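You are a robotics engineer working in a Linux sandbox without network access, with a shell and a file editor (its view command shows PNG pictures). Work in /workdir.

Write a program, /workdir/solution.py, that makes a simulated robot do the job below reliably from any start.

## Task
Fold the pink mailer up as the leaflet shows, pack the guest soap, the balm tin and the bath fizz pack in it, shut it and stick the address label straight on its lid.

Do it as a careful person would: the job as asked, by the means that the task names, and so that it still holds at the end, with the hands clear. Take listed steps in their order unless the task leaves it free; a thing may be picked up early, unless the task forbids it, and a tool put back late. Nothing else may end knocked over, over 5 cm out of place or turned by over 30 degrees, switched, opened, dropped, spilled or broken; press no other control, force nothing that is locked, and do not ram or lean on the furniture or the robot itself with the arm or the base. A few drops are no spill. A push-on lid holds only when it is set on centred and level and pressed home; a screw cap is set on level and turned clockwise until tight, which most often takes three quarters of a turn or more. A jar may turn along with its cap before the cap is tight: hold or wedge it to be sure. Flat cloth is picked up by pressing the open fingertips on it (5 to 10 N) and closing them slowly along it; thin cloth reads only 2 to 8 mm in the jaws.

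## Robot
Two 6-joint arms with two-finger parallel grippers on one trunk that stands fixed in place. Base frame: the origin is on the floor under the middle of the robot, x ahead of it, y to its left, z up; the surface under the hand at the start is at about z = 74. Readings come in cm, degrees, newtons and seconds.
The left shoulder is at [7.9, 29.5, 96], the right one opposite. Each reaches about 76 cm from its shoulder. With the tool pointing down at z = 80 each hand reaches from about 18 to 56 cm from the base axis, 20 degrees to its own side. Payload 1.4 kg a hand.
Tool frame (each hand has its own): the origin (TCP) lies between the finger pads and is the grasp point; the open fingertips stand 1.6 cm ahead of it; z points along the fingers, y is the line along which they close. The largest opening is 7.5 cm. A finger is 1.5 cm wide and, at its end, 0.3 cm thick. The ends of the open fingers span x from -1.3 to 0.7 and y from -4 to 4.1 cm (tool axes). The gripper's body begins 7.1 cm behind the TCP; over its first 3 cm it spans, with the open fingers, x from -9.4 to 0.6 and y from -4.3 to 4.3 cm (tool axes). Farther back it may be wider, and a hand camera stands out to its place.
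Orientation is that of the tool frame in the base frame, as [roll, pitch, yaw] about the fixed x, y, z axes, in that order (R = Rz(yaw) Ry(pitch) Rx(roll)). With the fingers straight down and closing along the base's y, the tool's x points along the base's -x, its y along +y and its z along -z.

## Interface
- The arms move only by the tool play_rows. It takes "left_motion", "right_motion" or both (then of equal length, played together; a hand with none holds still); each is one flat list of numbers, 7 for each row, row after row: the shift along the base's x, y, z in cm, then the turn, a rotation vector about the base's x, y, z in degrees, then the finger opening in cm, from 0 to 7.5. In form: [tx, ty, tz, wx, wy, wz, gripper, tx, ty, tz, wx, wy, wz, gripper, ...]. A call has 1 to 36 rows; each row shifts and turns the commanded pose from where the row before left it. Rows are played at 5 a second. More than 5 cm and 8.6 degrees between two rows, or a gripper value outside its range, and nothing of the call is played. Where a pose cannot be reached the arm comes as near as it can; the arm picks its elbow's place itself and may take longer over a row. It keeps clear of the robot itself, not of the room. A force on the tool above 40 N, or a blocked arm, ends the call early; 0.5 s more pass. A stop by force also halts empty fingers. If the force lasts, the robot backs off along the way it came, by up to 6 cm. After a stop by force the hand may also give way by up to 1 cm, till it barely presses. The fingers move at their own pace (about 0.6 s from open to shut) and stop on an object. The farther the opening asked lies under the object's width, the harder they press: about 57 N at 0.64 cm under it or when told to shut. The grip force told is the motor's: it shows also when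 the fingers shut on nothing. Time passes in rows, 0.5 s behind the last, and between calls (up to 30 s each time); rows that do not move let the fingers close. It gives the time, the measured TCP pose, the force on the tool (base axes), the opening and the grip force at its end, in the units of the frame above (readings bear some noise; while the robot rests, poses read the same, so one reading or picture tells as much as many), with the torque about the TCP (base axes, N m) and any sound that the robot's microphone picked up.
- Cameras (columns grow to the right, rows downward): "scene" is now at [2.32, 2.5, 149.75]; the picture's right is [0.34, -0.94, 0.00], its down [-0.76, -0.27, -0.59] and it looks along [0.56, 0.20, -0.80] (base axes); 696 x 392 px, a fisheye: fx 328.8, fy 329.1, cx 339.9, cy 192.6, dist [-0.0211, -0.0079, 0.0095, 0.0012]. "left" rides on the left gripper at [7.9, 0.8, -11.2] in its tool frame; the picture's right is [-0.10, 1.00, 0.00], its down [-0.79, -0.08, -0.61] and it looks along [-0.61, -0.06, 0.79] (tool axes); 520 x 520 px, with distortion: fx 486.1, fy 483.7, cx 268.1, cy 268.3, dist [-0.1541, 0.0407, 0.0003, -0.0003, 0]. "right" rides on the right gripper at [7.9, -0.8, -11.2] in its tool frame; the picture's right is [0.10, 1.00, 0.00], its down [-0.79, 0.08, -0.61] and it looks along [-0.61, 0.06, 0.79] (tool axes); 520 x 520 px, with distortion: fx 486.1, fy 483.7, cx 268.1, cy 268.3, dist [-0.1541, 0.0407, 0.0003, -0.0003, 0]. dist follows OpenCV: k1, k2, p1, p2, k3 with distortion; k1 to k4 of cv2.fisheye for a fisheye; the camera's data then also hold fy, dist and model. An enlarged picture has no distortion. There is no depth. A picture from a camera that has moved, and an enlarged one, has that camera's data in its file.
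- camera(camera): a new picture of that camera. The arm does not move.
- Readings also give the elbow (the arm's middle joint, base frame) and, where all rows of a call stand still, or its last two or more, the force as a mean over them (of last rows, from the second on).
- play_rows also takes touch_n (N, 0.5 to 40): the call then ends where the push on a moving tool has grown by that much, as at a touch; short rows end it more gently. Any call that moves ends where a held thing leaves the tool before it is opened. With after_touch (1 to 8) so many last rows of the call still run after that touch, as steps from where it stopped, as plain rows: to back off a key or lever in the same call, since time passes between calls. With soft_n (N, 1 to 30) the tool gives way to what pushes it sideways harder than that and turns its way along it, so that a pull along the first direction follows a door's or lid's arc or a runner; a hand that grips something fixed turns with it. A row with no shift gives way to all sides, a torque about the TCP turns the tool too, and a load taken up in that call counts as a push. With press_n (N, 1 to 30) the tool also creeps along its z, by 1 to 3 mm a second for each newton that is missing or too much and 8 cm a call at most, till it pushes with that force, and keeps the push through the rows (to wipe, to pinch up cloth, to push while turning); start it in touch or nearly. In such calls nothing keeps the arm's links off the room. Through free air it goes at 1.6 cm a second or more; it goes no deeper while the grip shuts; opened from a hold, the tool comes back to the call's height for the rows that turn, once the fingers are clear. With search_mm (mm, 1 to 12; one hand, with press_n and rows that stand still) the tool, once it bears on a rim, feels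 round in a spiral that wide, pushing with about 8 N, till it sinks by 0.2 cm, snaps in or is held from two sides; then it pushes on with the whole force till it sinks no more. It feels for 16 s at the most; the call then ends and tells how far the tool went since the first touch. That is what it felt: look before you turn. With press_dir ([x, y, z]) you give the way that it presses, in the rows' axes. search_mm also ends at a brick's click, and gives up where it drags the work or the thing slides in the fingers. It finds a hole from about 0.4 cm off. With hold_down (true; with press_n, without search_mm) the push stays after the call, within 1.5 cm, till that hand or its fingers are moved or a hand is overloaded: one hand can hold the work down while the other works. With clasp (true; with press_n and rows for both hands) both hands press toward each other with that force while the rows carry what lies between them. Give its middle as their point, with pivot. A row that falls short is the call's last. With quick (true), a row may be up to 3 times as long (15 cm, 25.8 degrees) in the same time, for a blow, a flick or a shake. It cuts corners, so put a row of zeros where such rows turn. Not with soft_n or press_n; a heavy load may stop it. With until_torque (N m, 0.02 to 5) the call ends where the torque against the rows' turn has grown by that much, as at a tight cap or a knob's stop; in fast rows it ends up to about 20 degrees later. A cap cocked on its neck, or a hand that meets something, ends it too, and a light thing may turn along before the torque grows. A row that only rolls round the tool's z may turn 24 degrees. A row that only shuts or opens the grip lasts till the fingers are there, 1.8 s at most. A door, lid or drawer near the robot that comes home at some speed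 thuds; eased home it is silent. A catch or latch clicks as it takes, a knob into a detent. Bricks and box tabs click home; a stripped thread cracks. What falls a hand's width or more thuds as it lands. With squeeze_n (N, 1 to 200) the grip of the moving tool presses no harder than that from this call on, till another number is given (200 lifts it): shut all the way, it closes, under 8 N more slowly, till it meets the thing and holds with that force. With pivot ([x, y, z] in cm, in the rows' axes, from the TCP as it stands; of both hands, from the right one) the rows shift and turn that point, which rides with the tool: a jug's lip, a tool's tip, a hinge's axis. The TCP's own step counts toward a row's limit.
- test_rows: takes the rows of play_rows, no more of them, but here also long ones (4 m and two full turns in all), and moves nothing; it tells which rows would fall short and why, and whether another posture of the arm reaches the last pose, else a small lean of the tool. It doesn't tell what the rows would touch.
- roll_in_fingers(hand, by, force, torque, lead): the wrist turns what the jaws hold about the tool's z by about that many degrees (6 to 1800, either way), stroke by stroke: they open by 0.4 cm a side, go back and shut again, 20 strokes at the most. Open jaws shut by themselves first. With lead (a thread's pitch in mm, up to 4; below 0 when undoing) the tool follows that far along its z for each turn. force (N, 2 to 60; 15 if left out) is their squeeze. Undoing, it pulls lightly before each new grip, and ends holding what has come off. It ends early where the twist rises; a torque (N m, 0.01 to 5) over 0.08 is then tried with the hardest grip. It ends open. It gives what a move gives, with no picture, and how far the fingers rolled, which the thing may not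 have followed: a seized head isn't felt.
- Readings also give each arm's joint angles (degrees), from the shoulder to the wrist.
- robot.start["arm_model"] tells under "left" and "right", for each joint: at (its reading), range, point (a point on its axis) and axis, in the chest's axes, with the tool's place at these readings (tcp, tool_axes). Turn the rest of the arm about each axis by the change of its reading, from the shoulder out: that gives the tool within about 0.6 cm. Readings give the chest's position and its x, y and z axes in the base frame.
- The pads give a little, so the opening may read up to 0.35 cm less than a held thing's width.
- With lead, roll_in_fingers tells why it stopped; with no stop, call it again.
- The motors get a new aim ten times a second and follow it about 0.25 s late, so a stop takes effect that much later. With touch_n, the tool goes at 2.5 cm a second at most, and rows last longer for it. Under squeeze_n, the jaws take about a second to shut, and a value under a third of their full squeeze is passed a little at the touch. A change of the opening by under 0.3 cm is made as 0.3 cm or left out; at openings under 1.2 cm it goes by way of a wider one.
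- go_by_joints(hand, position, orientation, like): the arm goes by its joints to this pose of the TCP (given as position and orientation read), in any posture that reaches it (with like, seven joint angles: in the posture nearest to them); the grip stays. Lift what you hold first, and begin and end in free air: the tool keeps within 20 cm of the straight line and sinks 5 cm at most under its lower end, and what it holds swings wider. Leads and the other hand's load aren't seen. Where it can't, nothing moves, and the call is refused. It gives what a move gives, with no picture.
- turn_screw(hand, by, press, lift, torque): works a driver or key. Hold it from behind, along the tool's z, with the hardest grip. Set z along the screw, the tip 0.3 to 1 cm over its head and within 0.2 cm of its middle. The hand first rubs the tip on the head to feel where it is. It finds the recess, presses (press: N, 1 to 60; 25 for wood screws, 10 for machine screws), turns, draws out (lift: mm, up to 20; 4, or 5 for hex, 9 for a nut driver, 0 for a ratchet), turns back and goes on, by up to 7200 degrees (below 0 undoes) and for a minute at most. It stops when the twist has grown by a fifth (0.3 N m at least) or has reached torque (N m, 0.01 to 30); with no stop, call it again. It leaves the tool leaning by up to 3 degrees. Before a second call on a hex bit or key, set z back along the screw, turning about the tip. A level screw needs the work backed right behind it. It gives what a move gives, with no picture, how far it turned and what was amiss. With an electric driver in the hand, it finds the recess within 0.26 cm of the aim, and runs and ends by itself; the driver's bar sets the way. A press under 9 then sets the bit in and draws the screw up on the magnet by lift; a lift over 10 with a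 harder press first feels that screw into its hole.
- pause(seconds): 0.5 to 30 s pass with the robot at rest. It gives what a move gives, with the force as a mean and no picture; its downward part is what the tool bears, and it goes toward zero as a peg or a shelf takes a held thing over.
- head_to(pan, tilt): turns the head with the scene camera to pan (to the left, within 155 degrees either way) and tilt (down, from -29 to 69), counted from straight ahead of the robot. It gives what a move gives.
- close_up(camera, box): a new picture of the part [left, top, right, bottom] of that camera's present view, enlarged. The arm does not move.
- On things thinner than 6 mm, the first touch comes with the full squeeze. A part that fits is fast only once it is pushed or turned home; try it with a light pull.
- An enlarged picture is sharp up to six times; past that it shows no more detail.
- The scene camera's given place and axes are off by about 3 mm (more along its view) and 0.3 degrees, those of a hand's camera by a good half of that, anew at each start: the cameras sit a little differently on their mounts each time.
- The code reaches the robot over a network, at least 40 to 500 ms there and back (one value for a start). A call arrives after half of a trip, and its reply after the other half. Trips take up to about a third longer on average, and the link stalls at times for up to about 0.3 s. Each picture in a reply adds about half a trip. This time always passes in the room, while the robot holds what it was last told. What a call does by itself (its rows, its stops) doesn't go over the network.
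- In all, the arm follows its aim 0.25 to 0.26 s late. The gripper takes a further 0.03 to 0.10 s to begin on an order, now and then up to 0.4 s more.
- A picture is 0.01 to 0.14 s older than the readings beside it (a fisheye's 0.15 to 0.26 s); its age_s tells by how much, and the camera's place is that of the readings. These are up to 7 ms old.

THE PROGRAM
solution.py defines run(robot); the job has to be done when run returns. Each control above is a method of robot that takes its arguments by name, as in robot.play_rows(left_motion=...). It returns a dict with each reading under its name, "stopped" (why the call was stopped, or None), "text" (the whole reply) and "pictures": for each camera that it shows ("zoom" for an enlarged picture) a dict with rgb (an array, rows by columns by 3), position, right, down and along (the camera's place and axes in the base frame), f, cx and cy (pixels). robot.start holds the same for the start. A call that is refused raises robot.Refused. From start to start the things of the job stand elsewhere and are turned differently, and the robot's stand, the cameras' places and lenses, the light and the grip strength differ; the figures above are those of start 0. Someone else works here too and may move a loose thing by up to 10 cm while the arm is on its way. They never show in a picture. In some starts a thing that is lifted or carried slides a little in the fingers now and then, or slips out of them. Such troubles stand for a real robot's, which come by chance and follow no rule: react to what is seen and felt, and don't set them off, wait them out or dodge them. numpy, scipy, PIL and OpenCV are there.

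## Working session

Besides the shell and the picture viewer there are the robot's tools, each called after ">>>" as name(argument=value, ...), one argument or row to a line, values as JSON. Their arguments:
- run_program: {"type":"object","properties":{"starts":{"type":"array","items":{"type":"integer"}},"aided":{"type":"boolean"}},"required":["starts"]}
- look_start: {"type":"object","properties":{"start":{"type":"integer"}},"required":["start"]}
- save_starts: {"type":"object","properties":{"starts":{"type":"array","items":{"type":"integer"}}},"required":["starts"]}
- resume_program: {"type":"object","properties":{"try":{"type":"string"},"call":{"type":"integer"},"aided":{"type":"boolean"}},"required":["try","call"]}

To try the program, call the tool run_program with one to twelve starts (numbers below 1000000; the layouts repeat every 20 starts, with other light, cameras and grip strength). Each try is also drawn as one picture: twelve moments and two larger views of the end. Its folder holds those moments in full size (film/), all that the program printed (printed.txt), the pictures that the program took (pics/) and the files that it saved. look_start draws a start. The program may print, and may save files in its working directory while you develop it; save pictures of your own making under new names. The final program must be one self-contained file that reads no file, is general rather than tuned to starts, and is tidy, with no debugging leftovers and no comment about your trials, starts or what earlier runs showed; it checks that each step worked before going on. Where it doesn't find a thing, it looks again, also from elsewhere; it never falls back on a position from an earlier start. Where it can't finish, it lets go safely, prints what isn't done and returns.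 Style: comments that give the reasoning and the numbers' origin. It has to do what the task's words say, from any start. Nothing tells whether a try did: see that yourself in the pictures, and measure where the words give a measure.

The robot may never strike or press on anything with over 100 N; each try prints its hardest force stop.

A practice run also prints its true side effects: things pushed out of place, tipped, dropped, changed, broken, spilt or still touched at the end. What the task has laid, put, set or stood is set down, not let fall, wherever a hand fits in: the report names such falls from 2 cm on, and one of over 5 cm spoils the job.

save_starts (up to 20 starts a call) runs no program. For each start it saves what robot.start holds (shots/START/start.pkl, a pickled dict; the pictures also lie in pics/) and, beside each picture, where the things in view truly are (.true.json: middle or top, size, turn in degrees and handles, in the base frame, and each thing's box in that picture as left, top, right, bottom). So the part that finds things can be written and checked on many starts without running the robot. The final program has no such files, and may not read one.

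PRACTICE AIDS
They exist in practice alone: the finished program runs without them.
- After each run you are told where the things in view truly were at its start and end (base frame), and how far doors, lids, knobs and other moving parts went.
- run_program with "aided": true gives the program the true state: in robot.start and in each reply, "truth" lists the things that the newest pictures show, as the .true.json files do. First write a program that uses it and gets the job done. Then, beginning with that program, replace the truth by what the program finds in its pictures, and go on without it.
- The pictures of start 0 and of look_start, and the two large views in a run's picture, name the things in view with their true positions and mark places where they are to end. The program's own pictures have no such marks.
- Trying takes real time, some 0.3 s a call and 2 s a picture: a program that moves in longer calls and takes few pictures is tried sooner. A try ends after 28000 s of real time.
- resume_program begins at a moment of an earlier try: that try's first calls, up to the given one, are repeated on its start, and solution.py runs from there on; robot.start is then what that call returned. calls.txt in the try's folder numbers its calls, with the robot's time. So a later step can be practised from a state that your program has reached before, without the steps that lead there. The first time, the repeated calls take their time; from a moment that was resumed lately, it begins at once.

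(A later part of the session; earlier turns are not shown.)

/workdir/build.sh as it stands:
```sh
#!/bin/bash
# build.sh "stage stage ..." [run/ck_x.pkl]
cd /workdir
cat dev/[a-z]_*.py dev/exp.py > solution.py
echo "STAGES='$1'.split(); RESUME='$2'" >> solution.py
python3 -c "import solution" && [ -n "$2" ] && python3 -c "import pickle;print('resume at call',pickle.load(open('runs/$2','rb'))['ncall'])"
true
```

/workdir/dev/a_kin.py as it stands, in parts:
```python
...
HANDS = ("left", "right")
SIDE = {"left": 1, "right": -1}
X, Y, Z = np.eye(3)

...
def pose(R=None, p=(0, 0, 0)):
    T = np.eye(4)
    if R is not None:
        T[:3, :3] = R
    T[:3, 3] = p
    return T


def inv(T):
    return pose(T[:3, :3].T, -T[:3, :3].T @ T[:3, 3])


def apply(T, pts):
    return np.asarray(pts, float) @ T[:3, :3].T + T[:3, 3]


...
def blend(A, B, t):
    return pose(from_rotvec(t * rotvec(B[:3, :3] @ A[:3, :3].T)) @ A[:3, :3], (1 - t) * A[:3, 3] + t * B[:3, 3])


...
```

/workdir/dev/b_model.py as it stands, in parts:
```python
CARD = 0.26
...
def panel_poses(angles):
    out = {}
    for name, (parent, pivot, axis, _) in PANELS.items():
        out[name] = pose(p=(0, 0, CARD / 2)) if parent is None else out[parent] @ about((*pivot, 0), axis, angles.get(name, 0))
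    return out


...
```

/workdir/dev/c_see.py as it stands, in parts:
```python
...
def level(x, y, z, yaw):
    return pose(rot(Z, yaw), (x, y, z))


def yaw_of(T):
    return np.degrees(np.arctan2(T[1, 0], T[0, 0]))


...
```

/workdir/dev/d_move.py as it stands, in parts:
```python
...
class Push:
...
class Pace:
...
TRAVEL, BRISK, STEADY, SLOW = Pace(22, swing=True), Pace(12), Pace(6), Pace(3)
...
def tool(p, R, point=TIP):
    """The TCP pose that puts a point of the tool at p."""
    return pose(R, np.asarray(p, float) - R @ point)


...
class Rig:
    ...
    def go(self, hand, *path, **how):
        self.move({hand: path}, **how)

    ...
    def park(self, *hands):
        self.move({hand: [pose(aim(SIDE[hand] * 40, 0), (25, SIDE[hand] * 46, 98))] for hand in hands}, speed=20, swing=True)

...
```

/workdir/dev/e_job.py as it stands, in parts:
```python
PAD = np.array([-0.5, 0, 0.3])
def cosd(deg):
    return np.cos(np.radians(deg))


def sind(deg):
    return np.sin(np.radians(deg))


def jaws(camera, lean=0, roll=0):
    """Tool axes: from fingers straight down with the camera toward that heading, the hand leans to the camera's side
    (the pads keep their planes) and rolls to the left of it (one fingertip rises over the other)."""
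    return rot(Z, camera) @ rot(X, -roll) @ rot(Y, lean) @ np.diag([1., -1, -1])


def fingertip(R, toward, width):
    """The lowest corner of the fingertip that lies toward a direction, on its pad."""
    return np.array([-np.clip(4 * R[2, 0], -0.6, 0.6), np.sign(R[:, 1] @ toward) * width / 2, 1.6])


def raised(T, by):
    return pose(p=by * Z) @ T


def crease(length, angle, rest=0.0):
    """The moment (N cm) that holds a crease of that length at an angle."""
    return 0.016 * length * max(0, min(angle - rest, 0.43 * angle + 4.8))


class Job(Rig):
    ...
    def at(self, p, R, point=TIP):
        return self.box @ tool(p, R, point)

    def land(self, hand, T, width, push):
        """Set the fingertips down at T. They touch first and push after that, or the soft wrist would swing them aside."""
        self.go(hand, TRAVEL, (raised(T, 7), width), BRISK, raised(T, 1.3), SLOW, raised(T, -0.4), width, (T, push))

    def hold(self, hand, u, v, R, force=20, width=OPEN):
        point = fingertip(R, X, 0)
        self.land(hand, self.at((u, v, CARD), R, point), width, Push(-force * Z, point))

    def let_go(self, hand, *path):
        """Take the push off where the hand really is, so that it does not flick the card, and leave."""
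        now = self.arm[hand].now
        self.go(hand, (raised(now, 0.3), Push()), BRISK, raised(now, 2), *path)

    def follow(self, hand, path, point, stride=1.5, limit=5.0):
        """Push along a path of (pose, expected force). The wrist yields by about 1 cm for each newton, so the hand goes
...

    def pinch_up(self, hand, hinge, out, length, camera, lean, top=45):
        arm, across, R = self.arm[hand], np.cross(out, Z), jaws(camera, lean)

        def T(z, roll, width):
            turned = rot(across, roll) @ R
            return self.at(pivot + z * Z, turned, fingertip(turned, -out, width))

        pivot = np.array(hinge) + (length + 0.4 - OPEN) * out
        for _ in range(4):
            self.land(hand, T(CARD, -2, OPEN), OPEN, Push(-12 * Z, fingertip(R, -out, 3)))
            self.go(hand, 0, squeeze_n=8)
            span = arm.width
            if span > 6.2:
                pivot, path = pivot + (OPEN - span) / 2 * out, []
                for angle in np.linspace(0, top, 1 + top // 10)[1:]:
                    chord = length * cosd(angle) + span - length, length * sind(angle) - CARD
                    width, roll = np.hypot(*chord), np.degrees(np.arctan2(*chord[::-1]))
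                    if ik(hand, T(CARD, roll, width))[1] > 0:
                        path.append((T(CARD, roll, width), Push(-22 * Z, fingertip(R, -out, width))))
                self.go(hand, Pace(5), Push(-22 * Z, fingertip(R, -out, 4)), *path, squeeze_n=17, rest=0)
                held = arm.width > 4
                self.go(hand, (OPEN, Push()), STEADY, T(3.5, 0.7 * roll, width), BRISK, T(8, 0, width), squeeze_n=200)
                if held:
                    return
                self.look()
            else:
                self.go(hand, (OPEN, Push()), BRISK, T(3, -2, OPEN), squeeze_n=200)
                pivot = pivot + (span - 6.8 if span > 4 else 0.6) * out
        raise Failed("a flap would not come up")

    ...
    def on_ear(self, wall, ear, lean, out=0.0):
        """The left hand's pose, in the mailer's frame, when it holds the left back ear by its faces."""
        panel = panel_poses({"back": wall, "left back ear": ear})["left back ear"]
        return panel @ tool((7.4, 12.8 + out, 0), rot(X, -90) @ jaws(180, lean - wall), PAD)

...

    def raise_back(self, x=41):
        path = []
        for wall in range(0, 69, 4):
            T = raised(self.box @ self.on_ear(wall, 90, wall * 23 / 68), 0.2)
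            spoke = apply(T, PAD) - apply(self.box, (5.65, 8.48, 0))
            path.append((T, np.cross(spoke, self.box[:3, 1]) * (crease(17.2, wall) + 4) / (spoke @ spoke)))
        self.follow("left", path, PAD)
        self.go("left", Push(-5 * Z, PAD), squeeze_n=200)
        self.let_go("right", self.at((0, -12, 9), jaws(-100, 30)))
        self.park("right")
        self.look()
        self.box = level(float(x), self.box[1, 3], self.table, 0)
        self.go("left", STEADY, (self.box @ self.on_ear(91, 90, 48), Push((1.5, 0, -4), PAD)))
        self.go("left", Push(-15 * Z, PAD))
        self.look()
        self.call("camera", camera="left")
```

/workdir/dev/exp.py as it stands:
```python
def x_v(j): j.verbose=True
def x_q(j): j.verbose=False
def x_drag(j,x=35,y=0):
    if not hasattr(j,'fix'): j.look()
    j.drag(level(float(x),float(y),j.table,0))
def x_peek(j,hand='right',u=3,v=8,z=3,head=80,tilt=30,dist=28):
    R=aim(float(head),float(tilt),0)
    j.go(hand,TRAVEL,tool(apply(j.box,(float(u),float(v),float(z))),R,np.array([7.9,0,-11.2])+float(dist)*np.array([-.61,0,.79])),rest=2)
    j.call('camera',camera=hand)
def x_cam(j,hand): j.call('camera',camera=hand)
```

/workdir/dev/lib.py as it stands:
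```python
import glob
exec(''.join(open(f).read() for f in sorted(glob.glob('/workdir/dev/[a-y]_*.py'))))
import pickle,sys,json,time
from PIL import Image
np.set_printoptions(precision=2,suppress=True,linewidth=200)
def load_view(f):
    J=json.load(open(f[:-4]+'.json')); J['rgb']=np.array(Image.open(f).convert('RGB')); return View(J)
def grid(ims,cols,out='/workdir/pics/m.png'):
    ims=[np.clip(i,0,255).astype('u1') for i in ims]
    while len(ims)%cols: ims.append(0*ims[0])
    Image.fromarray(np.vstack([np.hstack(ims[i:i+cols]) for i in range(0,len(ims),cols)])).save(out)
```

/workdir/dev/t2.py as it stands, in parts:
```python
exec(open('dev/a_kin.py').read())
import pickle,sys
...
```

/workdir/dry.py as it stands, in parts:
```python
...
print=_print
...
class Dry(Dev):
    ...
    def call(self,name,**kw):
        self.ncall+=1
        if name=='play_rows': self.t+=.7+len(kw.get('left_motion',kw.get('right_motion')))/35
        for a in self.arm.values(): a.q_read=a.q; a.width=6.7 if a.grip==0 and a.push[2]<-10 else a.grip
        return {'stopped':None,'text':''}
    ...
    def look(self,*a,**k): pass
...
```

```bash
cd /workdir && ./L 3 3 400
```

```text
runs/039_start11
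45 r[-0.6 -3.1 0. ] e[-0.6 -0.1 -0.2] f[ 0.3 -1.4 -15.8] w0.0/42 box[0.7 0.2 0.1] 0/0 LBe=20
46 l[ 7. 11. 2.7] e[0.1 0.1 0.2] f[ 0. -0.8 -1. ] w4.6/0 box[0.7 0.2 0.1] 0/0 LBe=27
47 l[ 7. 11.3 2.3] e[ 0.1 0.4 -0.2] f[-0.1 -0.8 0.8] w0.2/14 box[0.7 0.2 0.1] -1/0 LBe=45
48 l[6.9 9. 3.4] e[ 0. 0.5 -0.2] f[-0.4 -0.7 1.4] w0.2/14 box[0.7 0.2 0.1] -1/0 LBe=91
49 l[7.3 9. 3.4] e[0.4 0.5 0.2] f[-0.4 -1.2 -1.4] w0.2/14 box[0.7 0.2 0.1] -1/0 LBe=92
== take_ear done: call 49 t 131.1
50 l[6.8 9. 5. ] e[ 1. 0.5 -0. ] f[-3. -1.2 0.1] w0.2/13 box[0.7 0.2 0.1] 0/0 B=8 LBe=91
51 l[6.1 9. 5. ] e[0.9 0.5 0.1] f[-4.2 -1.1 0.3] w0.3/13 box[0.4 0.2 0.1] 1/0 B=11 LBe=90
52 l[5.3 9. 5. ] e[0.7 0.5 0.2] f[-5. -1.1 -0.4] w0.3/14 box[0. 0. 0.1] 2/0 B=14 LBe=90
53 l[4.4 9. 5. ] e[0.8 0.5 0.5] f[-5.1 -1.5 -3.4] w0.3/14 box[-0.2 -0.1 0.1] 3/0 B=18 LBe=90
54 l[3.9 9. 5. ] e[0.9 0.5 0.8] f[-6.2 -1.5 -4.2] w0.3/14 box[-0.2 -0.1 0.1] 4/0 B=21 LBe=90
55 l[3.6 8.9 4.9] e[1. 0.4 1.1] f[-5.9 -1.8 -8.3] w0.3/14 box[-0.2 -0.1 0.1] 4/0 B=25 LBe=90
56 l[3.4 8.9 4.9] e[1.1 0.4 1.3] f[ -5.4 -2.2 -10.1] w0.3/14 box[-0.2 -0.1 0.1] 4/0 B=26 LBe=90
57 l[3.4 8.9 4.9] e[1.1 0.4 1.3] f[ -5.5 -2.2 -10. ] w0.3/13 box[-0.2 -0.1 0.1] 4/0 B=26 LBe=90
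58 l[3.4 8.9 4.9] e[1.1 0.4 1.3] f[ -5.5 -2.2 -10. ] w0.3/14 box[-0.2 -0.1 0.1] 4/0 B=26 LBe=90
59 l[3.7 9. 5. ] e[1.4 0.5 1.4] f[-0. -2.4 -9.3] w0.2/55 box[-0.2 -0.1 0.1] 4/0 B=26 LBe=90
60 r[ 0.2 -11.8 9.2] e[0.2 0.2 0.2] f[ 0.1 0.1 -1.3] w0.0/42 box[-0.3 -0.1 0.1] 3/0 B=26 LBe=90
61 r[ -3.7 -47.1 22.4] e[-0.1 -0. -0. ] f[ 0.1 0. -0.1] w0.0/43 box[-0.3 -0.1 0.1] 3/0 B=26 LBe=90
62 snap look 089 box[-0.3 -0.1 0.1] 3/0 B=26 LBe=90
63 l[3. 6.9 4.4] e[ 1.7 -1.5 2.6] f[ 4.8 -0.5 -9.6] w0.2/55 box[ 0.8 -2.8 0.2] 3/0 B=50 LBe=84
64 l[2.6 7. 3.9] e[ 1.3 -1.5 2.1] f[ 4.3 -1. -20.2] w0.2/54 box[ 0.9 -2.8 0.2] 3/0 B=50 LBe=84
65 snap look 092 box[ 0.9 -2.8 0.2] 3/0 B=50 LBe=84
== raise_back done: call 66 t 150.4
```

View /workdir/pics/m.png

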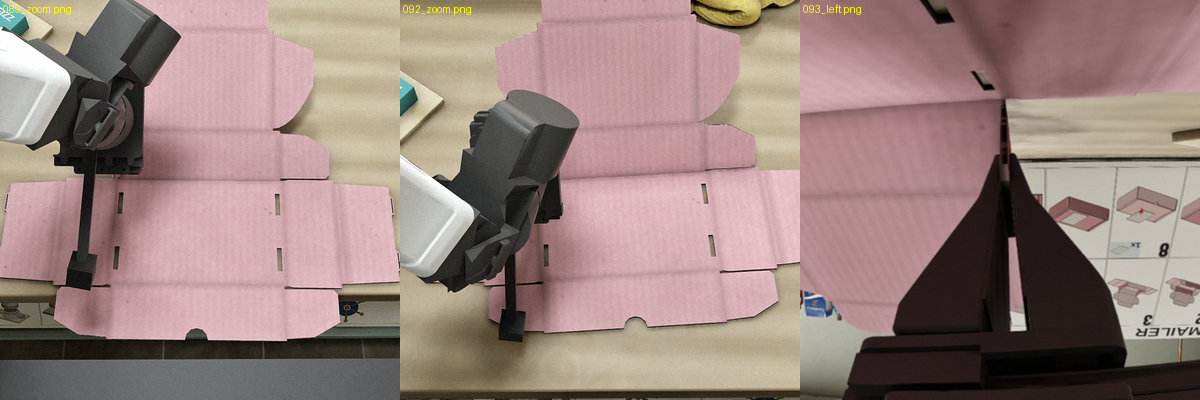

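```bash
cd /workdir && python3 - <<'EOF'
s=open('dev/e_job.py').read()
i=s.index('    def raise_back')
s=s[:i]+'''    def raise_back(self, x=41):
        arm = self.arm["left"]
        self.let_go("right", self.at((0, -12, 9), jaws(-100, 30)))
        self.park("right")
        start, self.box = self.box, level(float(x), self.box[1, 3], self.table, 0)
        grip = inv(start @ self.on_ear(0, 90, 0)) @ arm.now
        self.go("left", STEADY, *(raised(blend(start, self.box, (wall / 50) ** 2) @ self.on_ear(wall, 90, wall) @ grip, 0.4) for wall in (0, 10, 20, 30, 40, 50)), squeeze_n=200)
        self.go("left", Push((-2.5, 0, -8), PAD), squeeze_n=6)
        for wall in (65, 80, 93):
            self.go("left", SLOW, self.box @ self.on_ear(wall, 90, 47))
        self.go("left", 0, Push(-15 * Z, PAD), squeeze_n=200)
        self.look()
        self.call("camera", camera="left")
'''
open('dev/e_job.py','w').write(s)
EOF
python3 dry.py "x_drag:31.5:0 lift_ear take_ear raise_back" 33.3 1.5 -5; ./build.sh "raise_back" 039_start11/ck_take_ear.pkl
```

```text
(33.3, 1.5, -5.0) x_drag:31.5:0 t=23 
   lift_ear t=35 cmd trunk=4.0[9]@10
   take_ear t=53 
   raise_back t=71 cmd trunk=3.6[9]@24 table=1.3[9]@24
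resume at call 49
```

>>> resume_program(
  try="039_start11",
  call=49,
  aided=true,
)

```text
start 11: the program ran to its end; ended at 150 s after 10 calls; force stops 0; side effects: gift box is still touched; gift box left back ear is still touched; picture: runs/040_start11/film.png
truly, at the start (base frame, cm): pink mailer middle [33.3, 1.5, 74.1], turned -95.0 degrees; guest soap middle [45.3, 34.4, 75.9], turned -127.0 degrees; pink mailer inside top [33.7, 1.5, 74.3], turned -95.0 degrees; balm tin middle [51.6, 29.7, 75.8], turned -127.0 degrees; bath fizz pack middle [57.8, 25.0, 76.0], turned -127.0 degrees; address label middle [50.7, -42.9, 81.5], turned -78.0 degrees; pink mailer right outer wall middle [32.3, -9.9, 74.1], turned to -0.0 degrees (shut 90.0, open 0.0); pink mailer right wall top middle [32.1, -12.9, 74.1], turned to 0.0 degrees (shut 90.0, open 0.0); pink mailer right inner wall middle [31.8, -15.8, 74.1], turned to 0.0 degrees (shut 90.0, open 0.0); pink mailer right front ear middle [24.2, -8.7, 74.1], turned to -0.0 degrees (shut 90.0, open 0.0); pink mailer right back ear middle [40.5, -10.1, 74.1], turned to 0.0 degrees (shut 90.0, open 0.0); pink mailer front wall middle [25.1, 2.3, 74.1], turned to -0.0 degrees (shut 90.0, open 0.0); pink mailer back wall middle [41.6, 0.8, 74.1], turned to -0.0 degrees (shut 90.0, open 0.0); pink mailer right lid wing middle [49.0, -9.5, 74.1], turned to 0.0 degrees (shut 90.0, open 0.0); pink mailer lid middle [49.7, 0.1, 74.1], turned to -0.0 degrees (shut 90.0, open 0.0); pink mailer left outer wall middle [34.3, 13.0, 74.1], turned to -0.0 degrees (shut 90.0, open 0.0)
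truly, at the end (base frame, cm): pink mailer middle [39.6, 0.6, 74.1], turned -91.0 degrees; pink mailer inside top [40.0, 0.6, 74.3], turned -91.0 degrees; bath fizz pack middle [57.8, 25.0, 76.0], turned -127.0 degrees; address label middle [50.7, -42.9, 81.5], turned -78.0 degrees; pink mailer left back ear middle [45.9, 9.0, 77.6], turned to 89.3 degrees (shut 90.0, open 0.0); pink mailer left outer wall middle [39.7, 12.1, 74.1], turned to 0.0 degrees (shut 90.0, open 0.0); pink mailer left wall top middle [39.7, 15.0, 74.1], turned to 0.0 degrees (shut 90.0, open 0.0); pink mailer left inner wall middle [39.7, 18.0, 74.2], turned to 0.0 degrees (shut 90.0, open 0.0); pink mailer back wall middle [47.4, 0.5, 75.7], turned to 35.8 degrees (shut 90.0, open 0.0); pink mailer left front ear middle [31.5, 11.6, 74.2], turned to 0.0 degrees (shut 90.0, open 0.0); pink mailer left lid wing middle [54.2, 10.0, 80.5], turned to 0.2 degrees (shut 90.0, open 0.0); pink mailer front wall middle [31.3, 0.6, 74.2], turned to 1.1 degrees (shut 90.0, open 0.0); pink mailer lid middle [54.0, 0.4, 80.4], turned to -0.6 degrees (shut 90.0, open 0.0); pink mailer right back ear middle [47.2, -10.5, 75.6], turned to 0.1 degrees (shut 90.0, open 0.0); pink mailer right outer wall middle [39.5, -10.9, 74.2], turned to 0.0 degrees (shut 90.0, open 0.0); pink mailer tuck flap middle [60.4, 0.4, 84.9], turned to -0.0 degrees (shut 90.0, open 0.0)
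truly, parts that move: pink mailer right outer wall turns from 90 (shut) to 0 (open) degrees: -0 at the start, -0 to -0 on the way, 0 at the end; pink mailer right wall top turns from 90 (shut) to 0 (open) degrees: 0 at the start, 0 to 0 on the way, -0 at the end; pink mailer right inner wall turns from 90 (shut) to 0 (open) degrees: 0 at the start, 0 to 0 on the way, -0 at the end; pink mailer right front ear turns from 90 (shut) to 0 (open) degrees: -0 at the start, -0 to -0 on the way, 0 at the end; pink mailer right back ear turns from 90 (shut) to 0 (open) degrees: 0 at the start, 0 to 0.1 on the way, 0.1 at the end; pink mailer front wall turns from 90 (shut) to 0 (open) degrees: -0 at the start, -0 to 1.4 on the way, 1.1 at the end; pink mailer back wall turns from 90 (shut) to 0 (open) degrees: -0 at the start, -0 to 44.3 on the way, 35.8 at the end; pink mailer right lid wing turns from 90 (shut) to 0 (open) degrees: 0 at the start, 0 to 0 on the way, 0 at the end
```

```bash
cd /workdir && ./L 2 2 400
```

```text
runs/040_start11
50 r[ 0. -11.8 9.2] e[0. 0.2 0.2] f[-0.3 -1.1 2.2] w0.0/42 box[0.7 0.2 0.2] -1/0 LBe=91
51 r[ -3.7 -47. 22.1] e[-0. 0.1 -0.3] f[ 0. -0.3 2.3] w0.0/42 box[0.7 0.2 0.2] -1/0 LBe=91
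52 l[3.7 8.9 3.9] e[-0.5 -0.1 0. ] f[ 3. -0.4 -1.6] w0.2/56 box[-0.4 0. 0.3] -2/1 B=44 LBe=92
53 l[2.8 8.9 4.6] e[-0.7 -0.1 -0.5] f[ 0.4 -0. -9.5] w0.3/9 box[-0.7 0.1 0.1] -2/0 B=42 LBe=92
54 l[2. 8.6 3.2] e[-0.5 0.1 -0.4] f[ 0.4 -0.7 -10. ] w0.3/5 box[-1.1 -0.1 0.1] -1/0 B=34 LBe=91
55 l[0.9 8.8 1.9] e[-0.8 0.4 -0.7] f[-2.5 0.1 -6.1] w0.3/4 box[-1.4 -0.1 0.1] -1/0 B=36 LBe=88
56 l[0.9 8.8 1.8] e[-0.4 0.4 0.1] f[ 0.2 -1.2 -9.9] w0.3/4 box[-1.4 -0.1 0.1] -1/0 B=36 LBe=88
57 l[0.7 8.9 1.6] e[-0.5 0.4 -0.1] f[ 2.4 -1.1 -16. ] w0.1/55 box[-1.4 -0.1 0.1] -1/0 B=36 LBe=89
58 snap look 085 box[-1.4 -0.1 0.1] -1/0 B=36 LBe=89
== raise_back done: call 59 t 149.3
```

View /workdir/pics/m.png

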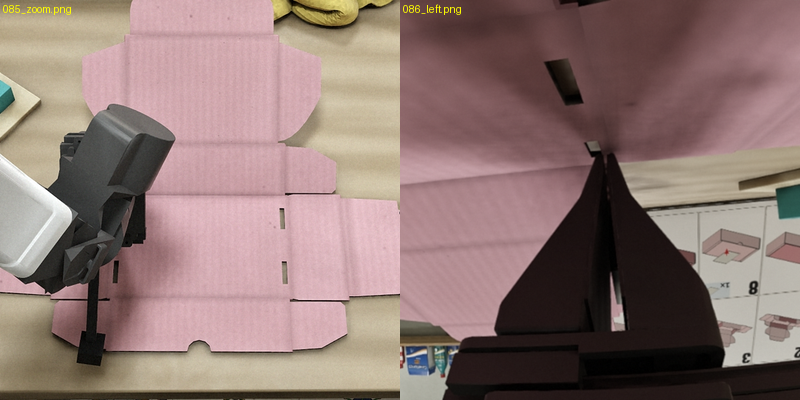

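```bash
cd /workdir
python3 - <<'EOF'
s=open('dev/e_job.py').read()
open('dev/old_exp.txt','a').write(s[s.index('    def pinch_up'):])
i=s.index('    def pinch_up')
s=s[:i]+'''    def overfold(self, hand, hinge, out, length, span, R, end=176):
        """Fold a flat flap right over. The outer finger's pad takes the flap's edge up by friction, the edge rides up the pad,
        and the fingertip then presses the flap down on the other side of its hinge."""
        arm, hinge, width = self.arm[hand], np.array(hinge), 2.6
        point, toward = fingertip(R, out, width), -self.box[:3, :3] @ out

        def T(off, z):
            return self.at(hinge + off * out + z * Z, R, point)

        preload = 1.5 + span / 12
        self.land(hand, T(length - 0.3, 0), width + 2.2, Push(-6 * Z, point))
        self.go(hand, (width, Push(preload * toward - 5 * Z, point)), width, squeeze_n=8)
        self.go(hand, SLOW, Push(preload * toward, point), *(T(length * cosd(a), length * sind(a)) for a in (10, 20, 30)), rest=0)
        path = []
        for angle in np.arange(30, end + 1, 2.0):
            radius = np.interp(angle, (90, 130), (3.4, 4.1))
            if angle < 90:
                path.append((T(length * cosd(angle), min(3.4, length * sind(angle))), toward * crease(span, angle) / (length * sind(angle))))
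            else:
                force = (toward * sind(angle) + Z * cosd(angle)) * crease(span, angle) / radius
                path.append((T(radius * cosd(angle), CARD + radius * sind(angle)), force))
        self.follow(hand, path, point, stride=2.5)
        self.let_go(hand, T(-2, 9))

    def fold_back_ear(self, hand):
        s = SIDE[hand]
        self.overfold(hand, (8.0, s * 8.48, 0), s * Y, 5.32, 4.85, jaws(180, 10, -6 * s))

    def on_ear(self, wall, lean, spot):
        """The left hand's pose, in the mailer's frame, when it holds the upright left back ear at a spot of it."""
        ear = panel_poses({"back": wall, "left back ear": 90})["left back ear"]
        return tool(apply(ear, (*spot, 0)), jaws(180, lean), PAD)

    def back_ears(self):
        self.hold("right", 3, -6, jaws(-90, 35), 14, 0)
        self.fold_back_ear("left")
        self.let_go("right", self.at((3, -10, 9), jaws(-100, 25)))
        self.park("right")
        self.look()
        T = self.box @ self.on_ear(0, -8, (7.4, 12.6))
        self.go("left", BRISK, (raised(T, 5), 3), STEADY, T, 0, Push(-10 * Z, PAD), squeeze_n=200)
        self.fold_back_ear("right")
        self.park("right")
        self.look()

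    def raise_back(self, x=41):
        flat, spot, wall, lean = self.box, (7.4, 12.6), 0, -8

        def T(wall, lean, spot):
            return pose(p=min(float(x) - flat[0, 3], 21 * (1 - cosd(wall))) * X) @ flat @ self.on_ear(wall, lean, spot)

        while True:
            turn = min(50 - lean, 95 - wall)
            self.go("left", STEADY, Push(), *(raised(T(wall + t, lean + t, spot), 0.3) for t in np.linspace(0, turn, 6)))
            if wall + turn > 92:
                break
            rest = 0.54 * (wall + turn - 5)
            self.go("left", STEADY, *(T(wall + t, lean + t, spot) for t in np.linspace(turn, rest - wall, 3)))
            wall, lean, spot = rest, max(-8, rest - 45), (8.2, 12.2)
            self.go("left", 1.6, T(wall, lean, spot), 0, 0)
        self.box = level(float(x), self.box[1, 3], self.table, yaw_of(self.box))
        self.go("left", (T(93, 48, spot), Push(-12 * Z, PAD)))
        self.look()
        self.call("camera", camera="left")
'''
open('dev/e_job.py','w').write(s)
EOF
for y in 0 -5 4; do python3 dry.py "x_drag:31.5:$y back_ears raise_back" 33.3 1.5 -5; done; python3 -c "
exec(open('dev/lib.py').read())
R=jaws(180,10,-6); print(R@fingertip(R,Y,2.6), R@fingertip(R,-Y,2.6))"
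```

```text
(33.3, 1.5, -5.0) x_drag:31.5:0 t=23 
   back_ears t=75 hands=0.8[11, 11]@28 cmd hands=0.3[11, 11]@27
   raise_back t=100 table=1.5[9]@37
(33.3, 1.5, -5.0) x_drag:31.5:-5 t=24 
   back_ears t=74 hands=0.4[11, 11]@28 cmd hands=0.1[11, 11]@27
   raise_back t=99 table=1.5[9]@37
(33.3, 1.5, -5.0) x_drag:31.5:4 t=23 
   back_ears t=75 hands=1.0[11, 11]@28 cmd hands=0.6[11, 11]@27
   raise_back t=100 table=1.5[9]@37
[-0.31  1.12 -1.81] [-0.31 -1.47 -1.53]
```

```bash
cd /workdir && sed -i 's/jaws(180, 10, -6 \* s)/jaws(180, 15, -7 * s)/' dev/e_job.py; for y in 0 -5; do python3 dry.py "x_drag:31.5:$y back_ears raise_back" 33.3 1.5 -5; done; ./build.sh "x_v back_ears raise_back" 034_start11/ck_x_drag_31.5_0.pkl
```

```text
(33.3, 1.5, -5.0) x_drag:31.5:0 t=23 
   back_ears t=75 hands=1.3[6, 5]@17 cmd hands=1.2[12, 11]@29
   raise_back t=100 table=1.5[9]@37
(33.3, 1.5, -5.0) x_drag:31.5:-5 t=24 
   back_ears t=74 hands=1.3[6, 5]@17 cmd hands=1.3[11, 11]@27
   raise_back t=99 table=1.5[9]@37
resume at call 39
```

```bash
cd /workdir && sed -i 's/self.hold("right", 3, -6, jaws(-90, 35)/self.hold("right", 3, -7, jaws(-90, 38)/' dev/e_job.py; ./build.sh "x_v back_ears raise_back" 034_start11/ck_x_drag_31.5_0.pkl
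```

```text
resume at call 39
```

>>> resume_program(
  try="034_start11",
  call=39,
  aided=true,
)

```text
start 11: the program ran to its end; ended at 142 s after 23 calls; force stops 0; side effects: none; picture: runs/041_start11/film.png
truly, at the start (base frame, cm): pink mailer middle [33.3, 1.5, 74.1], turned -95.0 degrees; guest soap middle [45.3, 34.4, 75.9], turned -127.0 degrees; pink mailer inside top [33.7, 1.5, 74.3], turned -95.0 degrees; balm tin middle [51.6, 29.7, 75.8], turned -127.0 degrees; bath fizz pack middle [57.8, 25.0, 76.0], turned -127.0 degrees; address label middle [50.7, -42.9, 81.5], turned -78.0 degrees; pink mailer right outer wall middle [32.3, -9.9, 74.1], turned to -0.0 degrees (shut 90.0, open 0.0); pink mailer right wall top middle [32.1, -12.9, 74.1], turned to 0.0 degrees (shut 90.0, open 0.0); pink mailer right inner wall middle [31.8, -15.8, 74.1], turned to 0.0 degrees (shut 90.0, open 0.0); pink mailer right front ear middle [24.2, -8.7, 74.1], turned to -0.0 degrees (shut 90.0, open 0.0); pink mailer right back ear middle [40.5, -10.1, 74.1], turned to 0.0 degrees (shut 90.0, open 0.0); pink mailer front wall middle [25.1, 2.3, 74.1], turned to -0.0 degrees (shut 90.0, open 0.0); pink mailer back wall middle [41.6, 0.8, 74.1], turned to -0.0 degrees (shut 90.0, open 0.0); pink mailer right lid wing middle [49.0, -9.5, 74.1], turned to 0.0 degrees (shut 90.0, open 0.0); pink mailer lid middle [49.7, 0.1, 74.1], turned to -0.0 degrees (shut 90.0, open 0.0); pink mailer left outer wall middle [34.3, 13.0, 74.1], turned to -0.0 degrees (shut 90.0, open 0.0)
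truly, at the end (base frame, cm): pink mailer middle [32.6, 1.5, 74.2], turned -94.0 degrees; guest soap middle [45.3, 34.4, 75.9], turned -127.0 degrees; pink mailer inside top [33.0, 1.5, 74.3], turned -94.0 degrees; bath fizz pack middle [57.8, 25.0, 76.0], turned -127.0 degrees; pink mailer left back ear middle [41.5, 11.0, 76.0], turned to 49.0 degrees (shut 90.0, open 0.0); pink mailer back wall middle [40.9, 0.9, 74.2], turned to -0.0 degrees (shut 90.0, open 0.0); pink mailer right back ear middle [40.0, -10.0, 74.2], turned to 0.1 degrees (shut 90.0, open 0.0); pink mailer left outer wall middle [33.4, 13.0, 74.2], turned to -0.0 degrees (shut 90.0, open 0.0); pink mailer left lid wing middle [49.8, 10.0, 74.2], turned to 0.0 degrees (shut 90.0, open 0.0); pink mailer right lid wing middle [48.5, -9.2, 74.2], turned to 0.0 degrees (shut 90.0, open 0.0); pink mailer lid middle [49.0, 0.4, 74.2], turned to 0.0 degrees (shut 90.0, open 0.0); pink mailer right outer wall middle [31.8, -10.0, 74.2], turned to 0.0 degrees (shut 90.0, open 0.0); pink mailer left wall top middle [33.7, 16.0, 74.2], turned to 0.0 degrees (shut 90.0, open 0.0); pink mailer right wall top middle [31.6, -12.9, 74.2], turned to -0.0 degrees (shut 90.0, open 0.0); pink mailer left inner wall middle [33.9, 18.9, 74.2], turned to 0.0 degrees (shut 90.0, open 0.0); pink mailer right inner wall middle [31.4, -15.9, 74.2], turned to -0.0 degrees (shut 90.0, open 0.0)
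truly, parts that move: pink mailer right outer wall turns from 90 (shut) to 0 (open) degrees: -0 at the start, -0 to -0 on the way, 0 at the end; pink mailer right wall top turns from 90 (shut) to 0 (open) degrees: 0 at the start, 0 to 0 on the way, -0 at the end; pink mailer right inner wall turns from 90 (shut) to 0 (open) degrees: 0 at the start, 0 to 0 on the way, -0 at the end; pink mailer right front ear turns from 90 (shut) to 0 (open) degrees: -0 at the start, -0 to -0 on the way, 0 at the end; pink mailer right back ear turns from 90 (shut) to 0 (open) degrees: 0 at the start, 0 to 0.1 on the way, 0.1 at the end; pink mailer front wall turns from 90 (shut) to 0 (open) degrees: -0 at the start, -0 to -0 on the way, 0 at the end; pink mailer back wall turns from 90 (shut) to 0 (open) degrees: -0 at the start, -0 to -0 on the way, -0 at the end; pink mailer right lid wing turns from 90 (shut) to 0 (open) degrees: 0 at the start, 0 to 0 on the way, 0 at the end
```

```bash
cd /workdir && ./L 4 4 330
```

```text
runs/041_start11
== x_v done: call 39 t 96.4
40 r[ 2.6 -7.3 0.1] e[-0.4 -0.3 -0.1] f[ 0.5 1. -15.7] w0.0/42 box[ 0.6 -0. 0.1] 0/0
41 l[ 7.8 13.4 0.1] e[-0.2 -0.1 0.1] f[ 0.6 -0. -6.6] w4.7/0 box[ 0.6 -0. 0.1] 0/0
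42 l[ 7.8 13.9 0.1] e[-0.2 0.4 0.1] f[ 0.5 -2.7 -5.8] w2.7/1 box[ 0.6 -0.1 0.1] 0/0
43 l[ 7.9 13.4 2.5] e[-0.1 0.3 -0.1] f[-0.3 -2.2 0.6] w2.7/1 box[ 0.6 -0.1 0.1] 0/0 LBe=28
44 l[ 7.9 12.4 3.7] e[-0.1 1.6 0.3] f[ 0.9 -3.7 -3.9] w2.7/1 box[ 0.7 -0.1 0.1] 0/0 LBe=45
45 l[ 7.9 11.6 4.3] e[-0.1 1.8 0.9] f[ 1.8 -5.9 -7.3] w2.7/2 box[ 0.7 -0.1 0.1] 0/0 LBe=54
46 l[ 8. 10.8 4.7] e[-0. 1.7 1.3] f[ 2.4 -8. -9.5] w2.7/3 box[ 0.7 -0.1 0.1] 0/0 LBe=64
47 l[8.2 5.7 5.1] e[ 0.2 -2.7 1.4] f[ 1.8 -2.8 -2.9] w2.7/0 box[ 0.7 -0.1 0.1] 0/0 LBe=57
48 l[7.9 3.5 1.5] e[-0.1 -1.1 -0.2] f[-0.2 0.3 -0.8] w2.7/0 box[ 0.7 -0.1 0.1] 0/0 LBe=49
49 l[7.8 4.1 0.4] e[-0.2 -0.2 -0.2] f[ 0.2 0.2 -2.1] w2.7/0 box[ 0.7 -0.1 0.1] 0/0 LBe=49
50 l[8.6 5.1 9.4] e[-0. -0.1 0.1] f[-0. 0.2 0.1] w2.7/0 box[ 0.7 -0.1 0.1] 0/0 LBe=49
51 r[ 3.2 -9.8 9.2] e[0.2 0.2 0.2] f[ 0. 0.1 -1.2] w0.0/43 box[ 0.6 -0.1 0.2] 0/0 LBe=49
52 r[ -3.9 -47.1 22.1] e[-0.1 0. -0.4] f[0.3 0. 3.1] w0.0/43 box[ 0.6 -0.1 0.2] 0/0 LBe=49
53 snap look 075 box[ 0.6 -0.1 0.2] 0/0 LBe=49
54 l[7.7 8.4 2.6] e[ 0.3 -0.1 -1.6] f[-0.2 0.5 -4.2] w0.0/42 box[ 0.5 -0.3 0.2] 0/0 LBe=49
55 r[ 7.5 -13.4 0.1] e[-0.5 0.1 0.1] f[ 0.8 -0.3 -6.1] w4.8/0 box[ 0.5 -0.3 0.2] 0/0 LBe=49
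56 r[ 7.4 -13.1 0.2] e[-0.6 0.4 0.2] f[ 1.2 1.1 -5.1] w3.3/0 box[0.4 0.1 0.2] 0/0 LBe=49
57 r[ 8.3 -12. 2.7] e[0.3 1.1 0. ] f[-0.5 -0. 0.9] w2.7/0 box[0.4 0.6 0.2] 0/0 LBe=49
58 r[ 8.2 -10.4 3.6] e[0.2 0.4 0.2] f[-0.3 -0.1 0.1] w2.7/0 box[0.4 0.6 0.2] 0/0 LBe=49
59 r[ 8.2 -7.6 4. ] e[0.2 0.5 0.2] f[-0. -0.1 -0.5] w2.7/0 box[0.4 0.6 0.2] 0/0 LBe=49
60 r[ 7.8 -5.5 2.7] e[-0.2 -0.1 -0.2] f[-0.2 -0.4 1.1] w2.7/0 box[0.4 0.6 0.2] 0/0 LBe=49
   !! 61 ['right hand out of reach, approached as far as the arm can: row 1 (row 1: the arm would meet the other arm; short by 1.1 cm and 2.0 degrees)']
61 r[ 7.7 -5.6 2.2] e[-0.3 -1.2 1.7] f[ 1.6 3.2 -9.7] w2.7/0 box[0.4 0.6 0.2] 0/0 LBe=49
"solution.py", line 479, in go
    self.move({hand: path}, **how)
    ~~~~~~~~~^^^^^^^^^^^^^^^^^^^^^
  File "solution.py", line 476, in move
    raise Failed("a move was stopped: " + str(reply["stopped"]))
<run_path>.Failed: a move was stopped: None

62 snap fail 085 box[0.4 0.6 0.2] 0/0 LBe=49
```

View /workdir/pics/m.png

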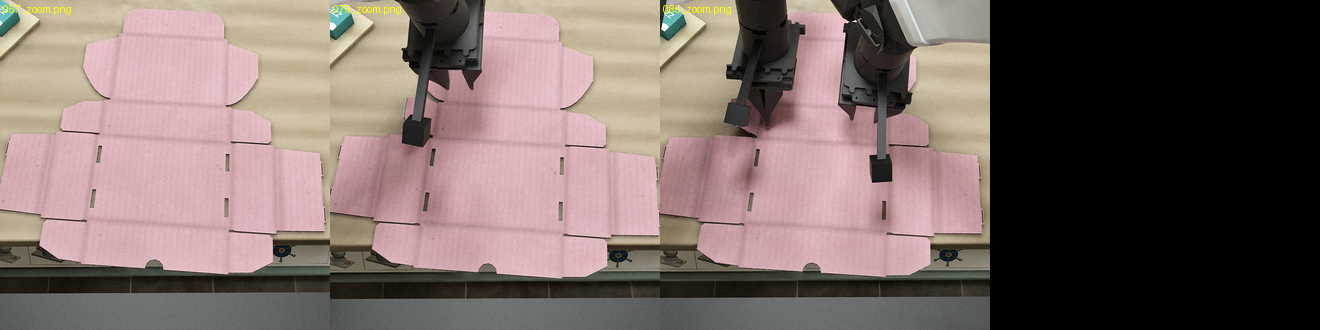

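```bash
cd /workdir && python3 - <<'EOF'
s=open('dev/e_job.py').read()
i=s.index('    def overfold'); j=s.index('    def on_ear')
s=s[:i]+'''    def flick(self, hand, hinge, out, length, span, R):
        """Crease a flat flap: a fingertip on the table is drawn against the cut edge and takes it up by friction."""
        point, width, toward = fingertip(R, out, 2.6), 2.6, -self.box[:3, :3] @ out

        def T(off, z):
            return self.at(hinge + off * out + z * Z, R, point)

        def push(angle):
            across = crease(span, angle) / length
            along = 2 + 2 * across
            return Push((along * cosd(angle) + across * sind(angle)) * toward + (across * cosd(angle) - along * sind(angle)) * Z, point)

        self.land(hand, T(length - 0.3, 0), width + 2.2, Push(-6 * Z, point))
        self.go(hand, (width, Push(2 * toward - 5 * Z, point)), width, squeeze_n=8)
        self.go(hand, Pace(4), push(5), *((T(length * cosd(a), (length - 0.15) * sind(a)), push(a)) for a in range(10, 71, 10)), rest=2)
        self.go(hand, STEADY, (T(length * cosd(60), length + 0.8), Push()), squeeze_n=200)

    def sweep(self, hand, hinge, out, length, span, R, end=176):
        """Fold a creased flap right over: the outer finger's pad raises it by its edge, then the fingertip presses it down."""
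        point, width, toward = fingertip(R, out, 2.6), 2.6, -self.box[:3, :3] @ out

        def T(off, z):
            return self.at(hinge + off * out + z * Z, R, point)

        path = []
        for angle in np.arange(26, end + 1, 2.0):
            radius = np.interp(angle, (90, 130), (3.3, 4.0))
            if angle < 90:
                path.append((T(length * cosd(angle), min(3.55, length * sind(angle) - 1.3)), toward * crease(span, angle) / length))
            else:
                force = (toward * sind(angle) + Z * cosd(angle)) * crease(span, angle) / radius
                path.append((T(radius * cosd(angle), CARD + radius * sind(angle)), force))
        self.go(hand, BRISK, (T(length + 0.7, length + 1), width), STEADY, T(length + 0.7, 1.1), *((a, Push(f, point)) for a, f in path[:24:6]), rest=0)
        self.follow(hand, path[18:], point, stride=2.5)
        self.let_go(hand, T(-2, 9))

    def fold_back_ear(self, hand):
        s, other = SIDE[hand], OTHER[hand]
        flap = (8.0, s * 8.48, 0), s * Y, 5.32, 4.85, jaws(180, 15, -7 * s)
        self.hold(other, 1.5, -7 * s, jaws(-90 * s, 38), 14, 0)
        self.flick(hand, *flap)
        self.sweep(hand, *flap)
        self.let_go(other, self.at((1.5, -9 * s, 9), jaws(-100 * s, 25)))
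        self.park(*HANDS)
        self.look()

'''+s[j:]
i=s.index('    def back_ears'); j=s.index('    def raise_back')
s=s[:i]+s[j:]
s=s.replace('''        while True:
            turn''','''        self.go("left", TRAVEL, (raised(T(wall, lean, spot), 6), 3.5), STEADY, T(wall, lean, spot), 0, 0, 0)
        while True:
            turn''')
open('dev/e_job.py','w').write(s)
s=open('dev/a_kin.py').read()
s=s.replace('X, Y, Z = np','OTHER = {"left": "right", "right": "left"}\nX, Y, Z = np')
open('dev/a_kin.py','w').write(s)
EOF
for y in 0 -5; do python3 dry.py "x_drag:31.5:$y fold_back_ear:left fold_back_ear:right raise_back" 33.3 1.5 -5; done;  ./build.sh "x_v fold_back_ear:left fold_back_ear:right raise_back" 034_start11/ck_x_drag_31.5_0.pkl
```

```text
(33.3, 1.5, -5.0) x_drag:31.5:0 t=23 
   fold_back_ear:left t=58 
   fold_back_ear:right t=94 
   raise_back t=124 table=1.5[9]@41
(33.3, 1.5, -5.0) x_drag:31.5:-5 t=24 
   fold_back_ear:left t=59 
   fold_back_ear:right t=95 
   raise_back t=124 table=1.5[9]@41
resume at call 39
```

>>> resume_program(
  try="034_start11",
  call=39,
  aided=true,
)

```text
start 11: the program ran to its end; ended at 198 s after 39 calls; force stops 0; side effects: gift box left back ear is still touched; picture: runs/042_start11/film.png
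truly, at the start (base frame, cm): pink mailer middle [33.3, 1.5, 74.1], turned -95.0 degrees; guest soap middle [45.3, 34.4, 75.9], turned -127.0 degrees; pink mailer inside top [33.7, 1.5, 74.3], turned -95.0 degrees; balm tin middle [51.6, 29.7, 75.8], turned -127.0 degrees; bath fizz pack middle [57.8, 25.0, 76.0], turned -127.0 degrees; address label middle [50.7, -42.9, 81.5], turned -78.0 degrees; pink mailer right outer wall middle [32.3, -9.9, 74.1], turned to -0.0 degrees (shut 90.0, open 0.0); pink mailer right wall top middle [32.1, -12.9, 74.1], turned to 0.0 degrees (shut 90.0, open 0.0); pink mailer right inner wall middle [31.8, -15.8, 74.1], turned to 0.0 degrees (shut 90.0, open 0.0); pink mailer right front ear middle [24.2, -8.7, 74.1], turned to -0.0 degrees (shut 90.0, open 0.0); pink mailer right back ear middle [40.5, -10.1, 74.1], turned to 0.0 degrees (shut 90.0, open 0.0); pink mailer front wall middle [25.1, 2.3, 74.1], turned to -0.0 degrees (shut 90.0, open 0.0); pink mailer back wall middle [41.6, 0.8, 74.1], turned to -0.0 degrees (shut 90.0, open 0.0); pink mailer right lid wing middle [49.0, -9.5, 74.1], turned to 0.0 degrees (shut 90.0, open 0.0); pink mailer lid middle [49.7, 0.1, 74.1], turned to -0.0 degrees (shut 90.0, open 0.0); pink mailer left outer wall middle [34.3, 13.0, 74.1], turned to -0.0 degrees (shut 90.0, open 0.0)
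truly, at the end (base frame, cm): pink mailer middle [42.4, -0.6, 74.2], turned -90.0 degrees; pink mailer inside top [42.8, -0.6, 74.3], turned -90.0 degrees; bath fizz pack middle [57.8, 25.0, 76.0], turned -127.0 degrees; address label middle [50.7, -42.9, 81.5], turned -78.0 degrees; pink mailer left back ear middle [45.9, 8.1, 77.0], turned to 85.0 degrees (shut 90.0, open 0.0); pink mailer left outer wall middle [42.4, 10.9, 74.2], turned to 0.9 degrees (shut 90.0, open 0.0); pink mailer left wall top middle [42.4, 13.9, 74.2], turned to 0.0 degrees (shut 90.0, open 0.0); pink mailer left lid wing middle [49.7, 9.0, 84.9], turned to 0.0 degrees (shut 90.0, open 0.0); pink mailer back wall middle [48.4, -0.6, 76.8], turned to 81.6 degrees (shut 90.0, open 0.0); pink mailer left inner wall middle [42.4, 16.8, 74.3], turned to 0.0 degrees (shut 90.0, open 0.0); pink mailer left front ear middle [34.2, 10.3, 74.2], turned to 0.9 degrees (shut 90.0, open 0.0); pink mailer lid middle [49.6, -0.6, 84.8], turned to -0.5 degrees (shut 90.0, open 0.0); pink mailer front wall middle [34.1, -0.6, 74.2], turned to 0.5 degrees (shut 90.0, open 0.0); pink mailer tuck flap middle [50.8, -0.6, 92.5], turned to -0.0 degrees (shut 90.0, open 0.0); pink mailer right lid wing middle [49.7, -10.2, 84.9], turned to 0.0 degrees (shut 90.0, open 0.0); pink mailer right back ear middle [48.4, -11.6, 76.6], turned to 0.0 degrees (shut 90.0, open 0.0)
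truly, parts that move: pink mailer right outer wall turns from 90 (shut) to 0 (open) degrees: -0 at the start, -0 to -0 on the way, 0 at the end; pink mailer right wall top turns from 90 (shut) to 0 (open) degrees: 0 at the start, 0 to 0 on the way, -0 at the end; pink mailer right inner wall turns from 90 (shut) to 0 (open) degrees: 0 at the start, 0 to 0 on the way, -0 at the end; pink mailer right front ear turns from 90 (shut) to 0 (open) degrees: -0 at the start, -0 to -0 on the way, 0 at the end; pink mailer right back ear turns from 90 (shut) to 0 (open) degrees: 0 at the start, 0 to 0.6 on the way, 0 at the end; pink mailer front wall turns from 90 (shut) to 0 (open) degrees: -0 at the start, -0 to 1.3 on the way, 0.5 at the end; pink mailer back wall turns from 90 (shut) to 0 (open) degrees: -0 at the start, -0 to 82.8 on the way, 81.6 at the end; pink mailer right lid wing turns from 90 (shut) to 0 (open) degrees: 0 at the start, 0 to 0 on the way, 0 at the end
```

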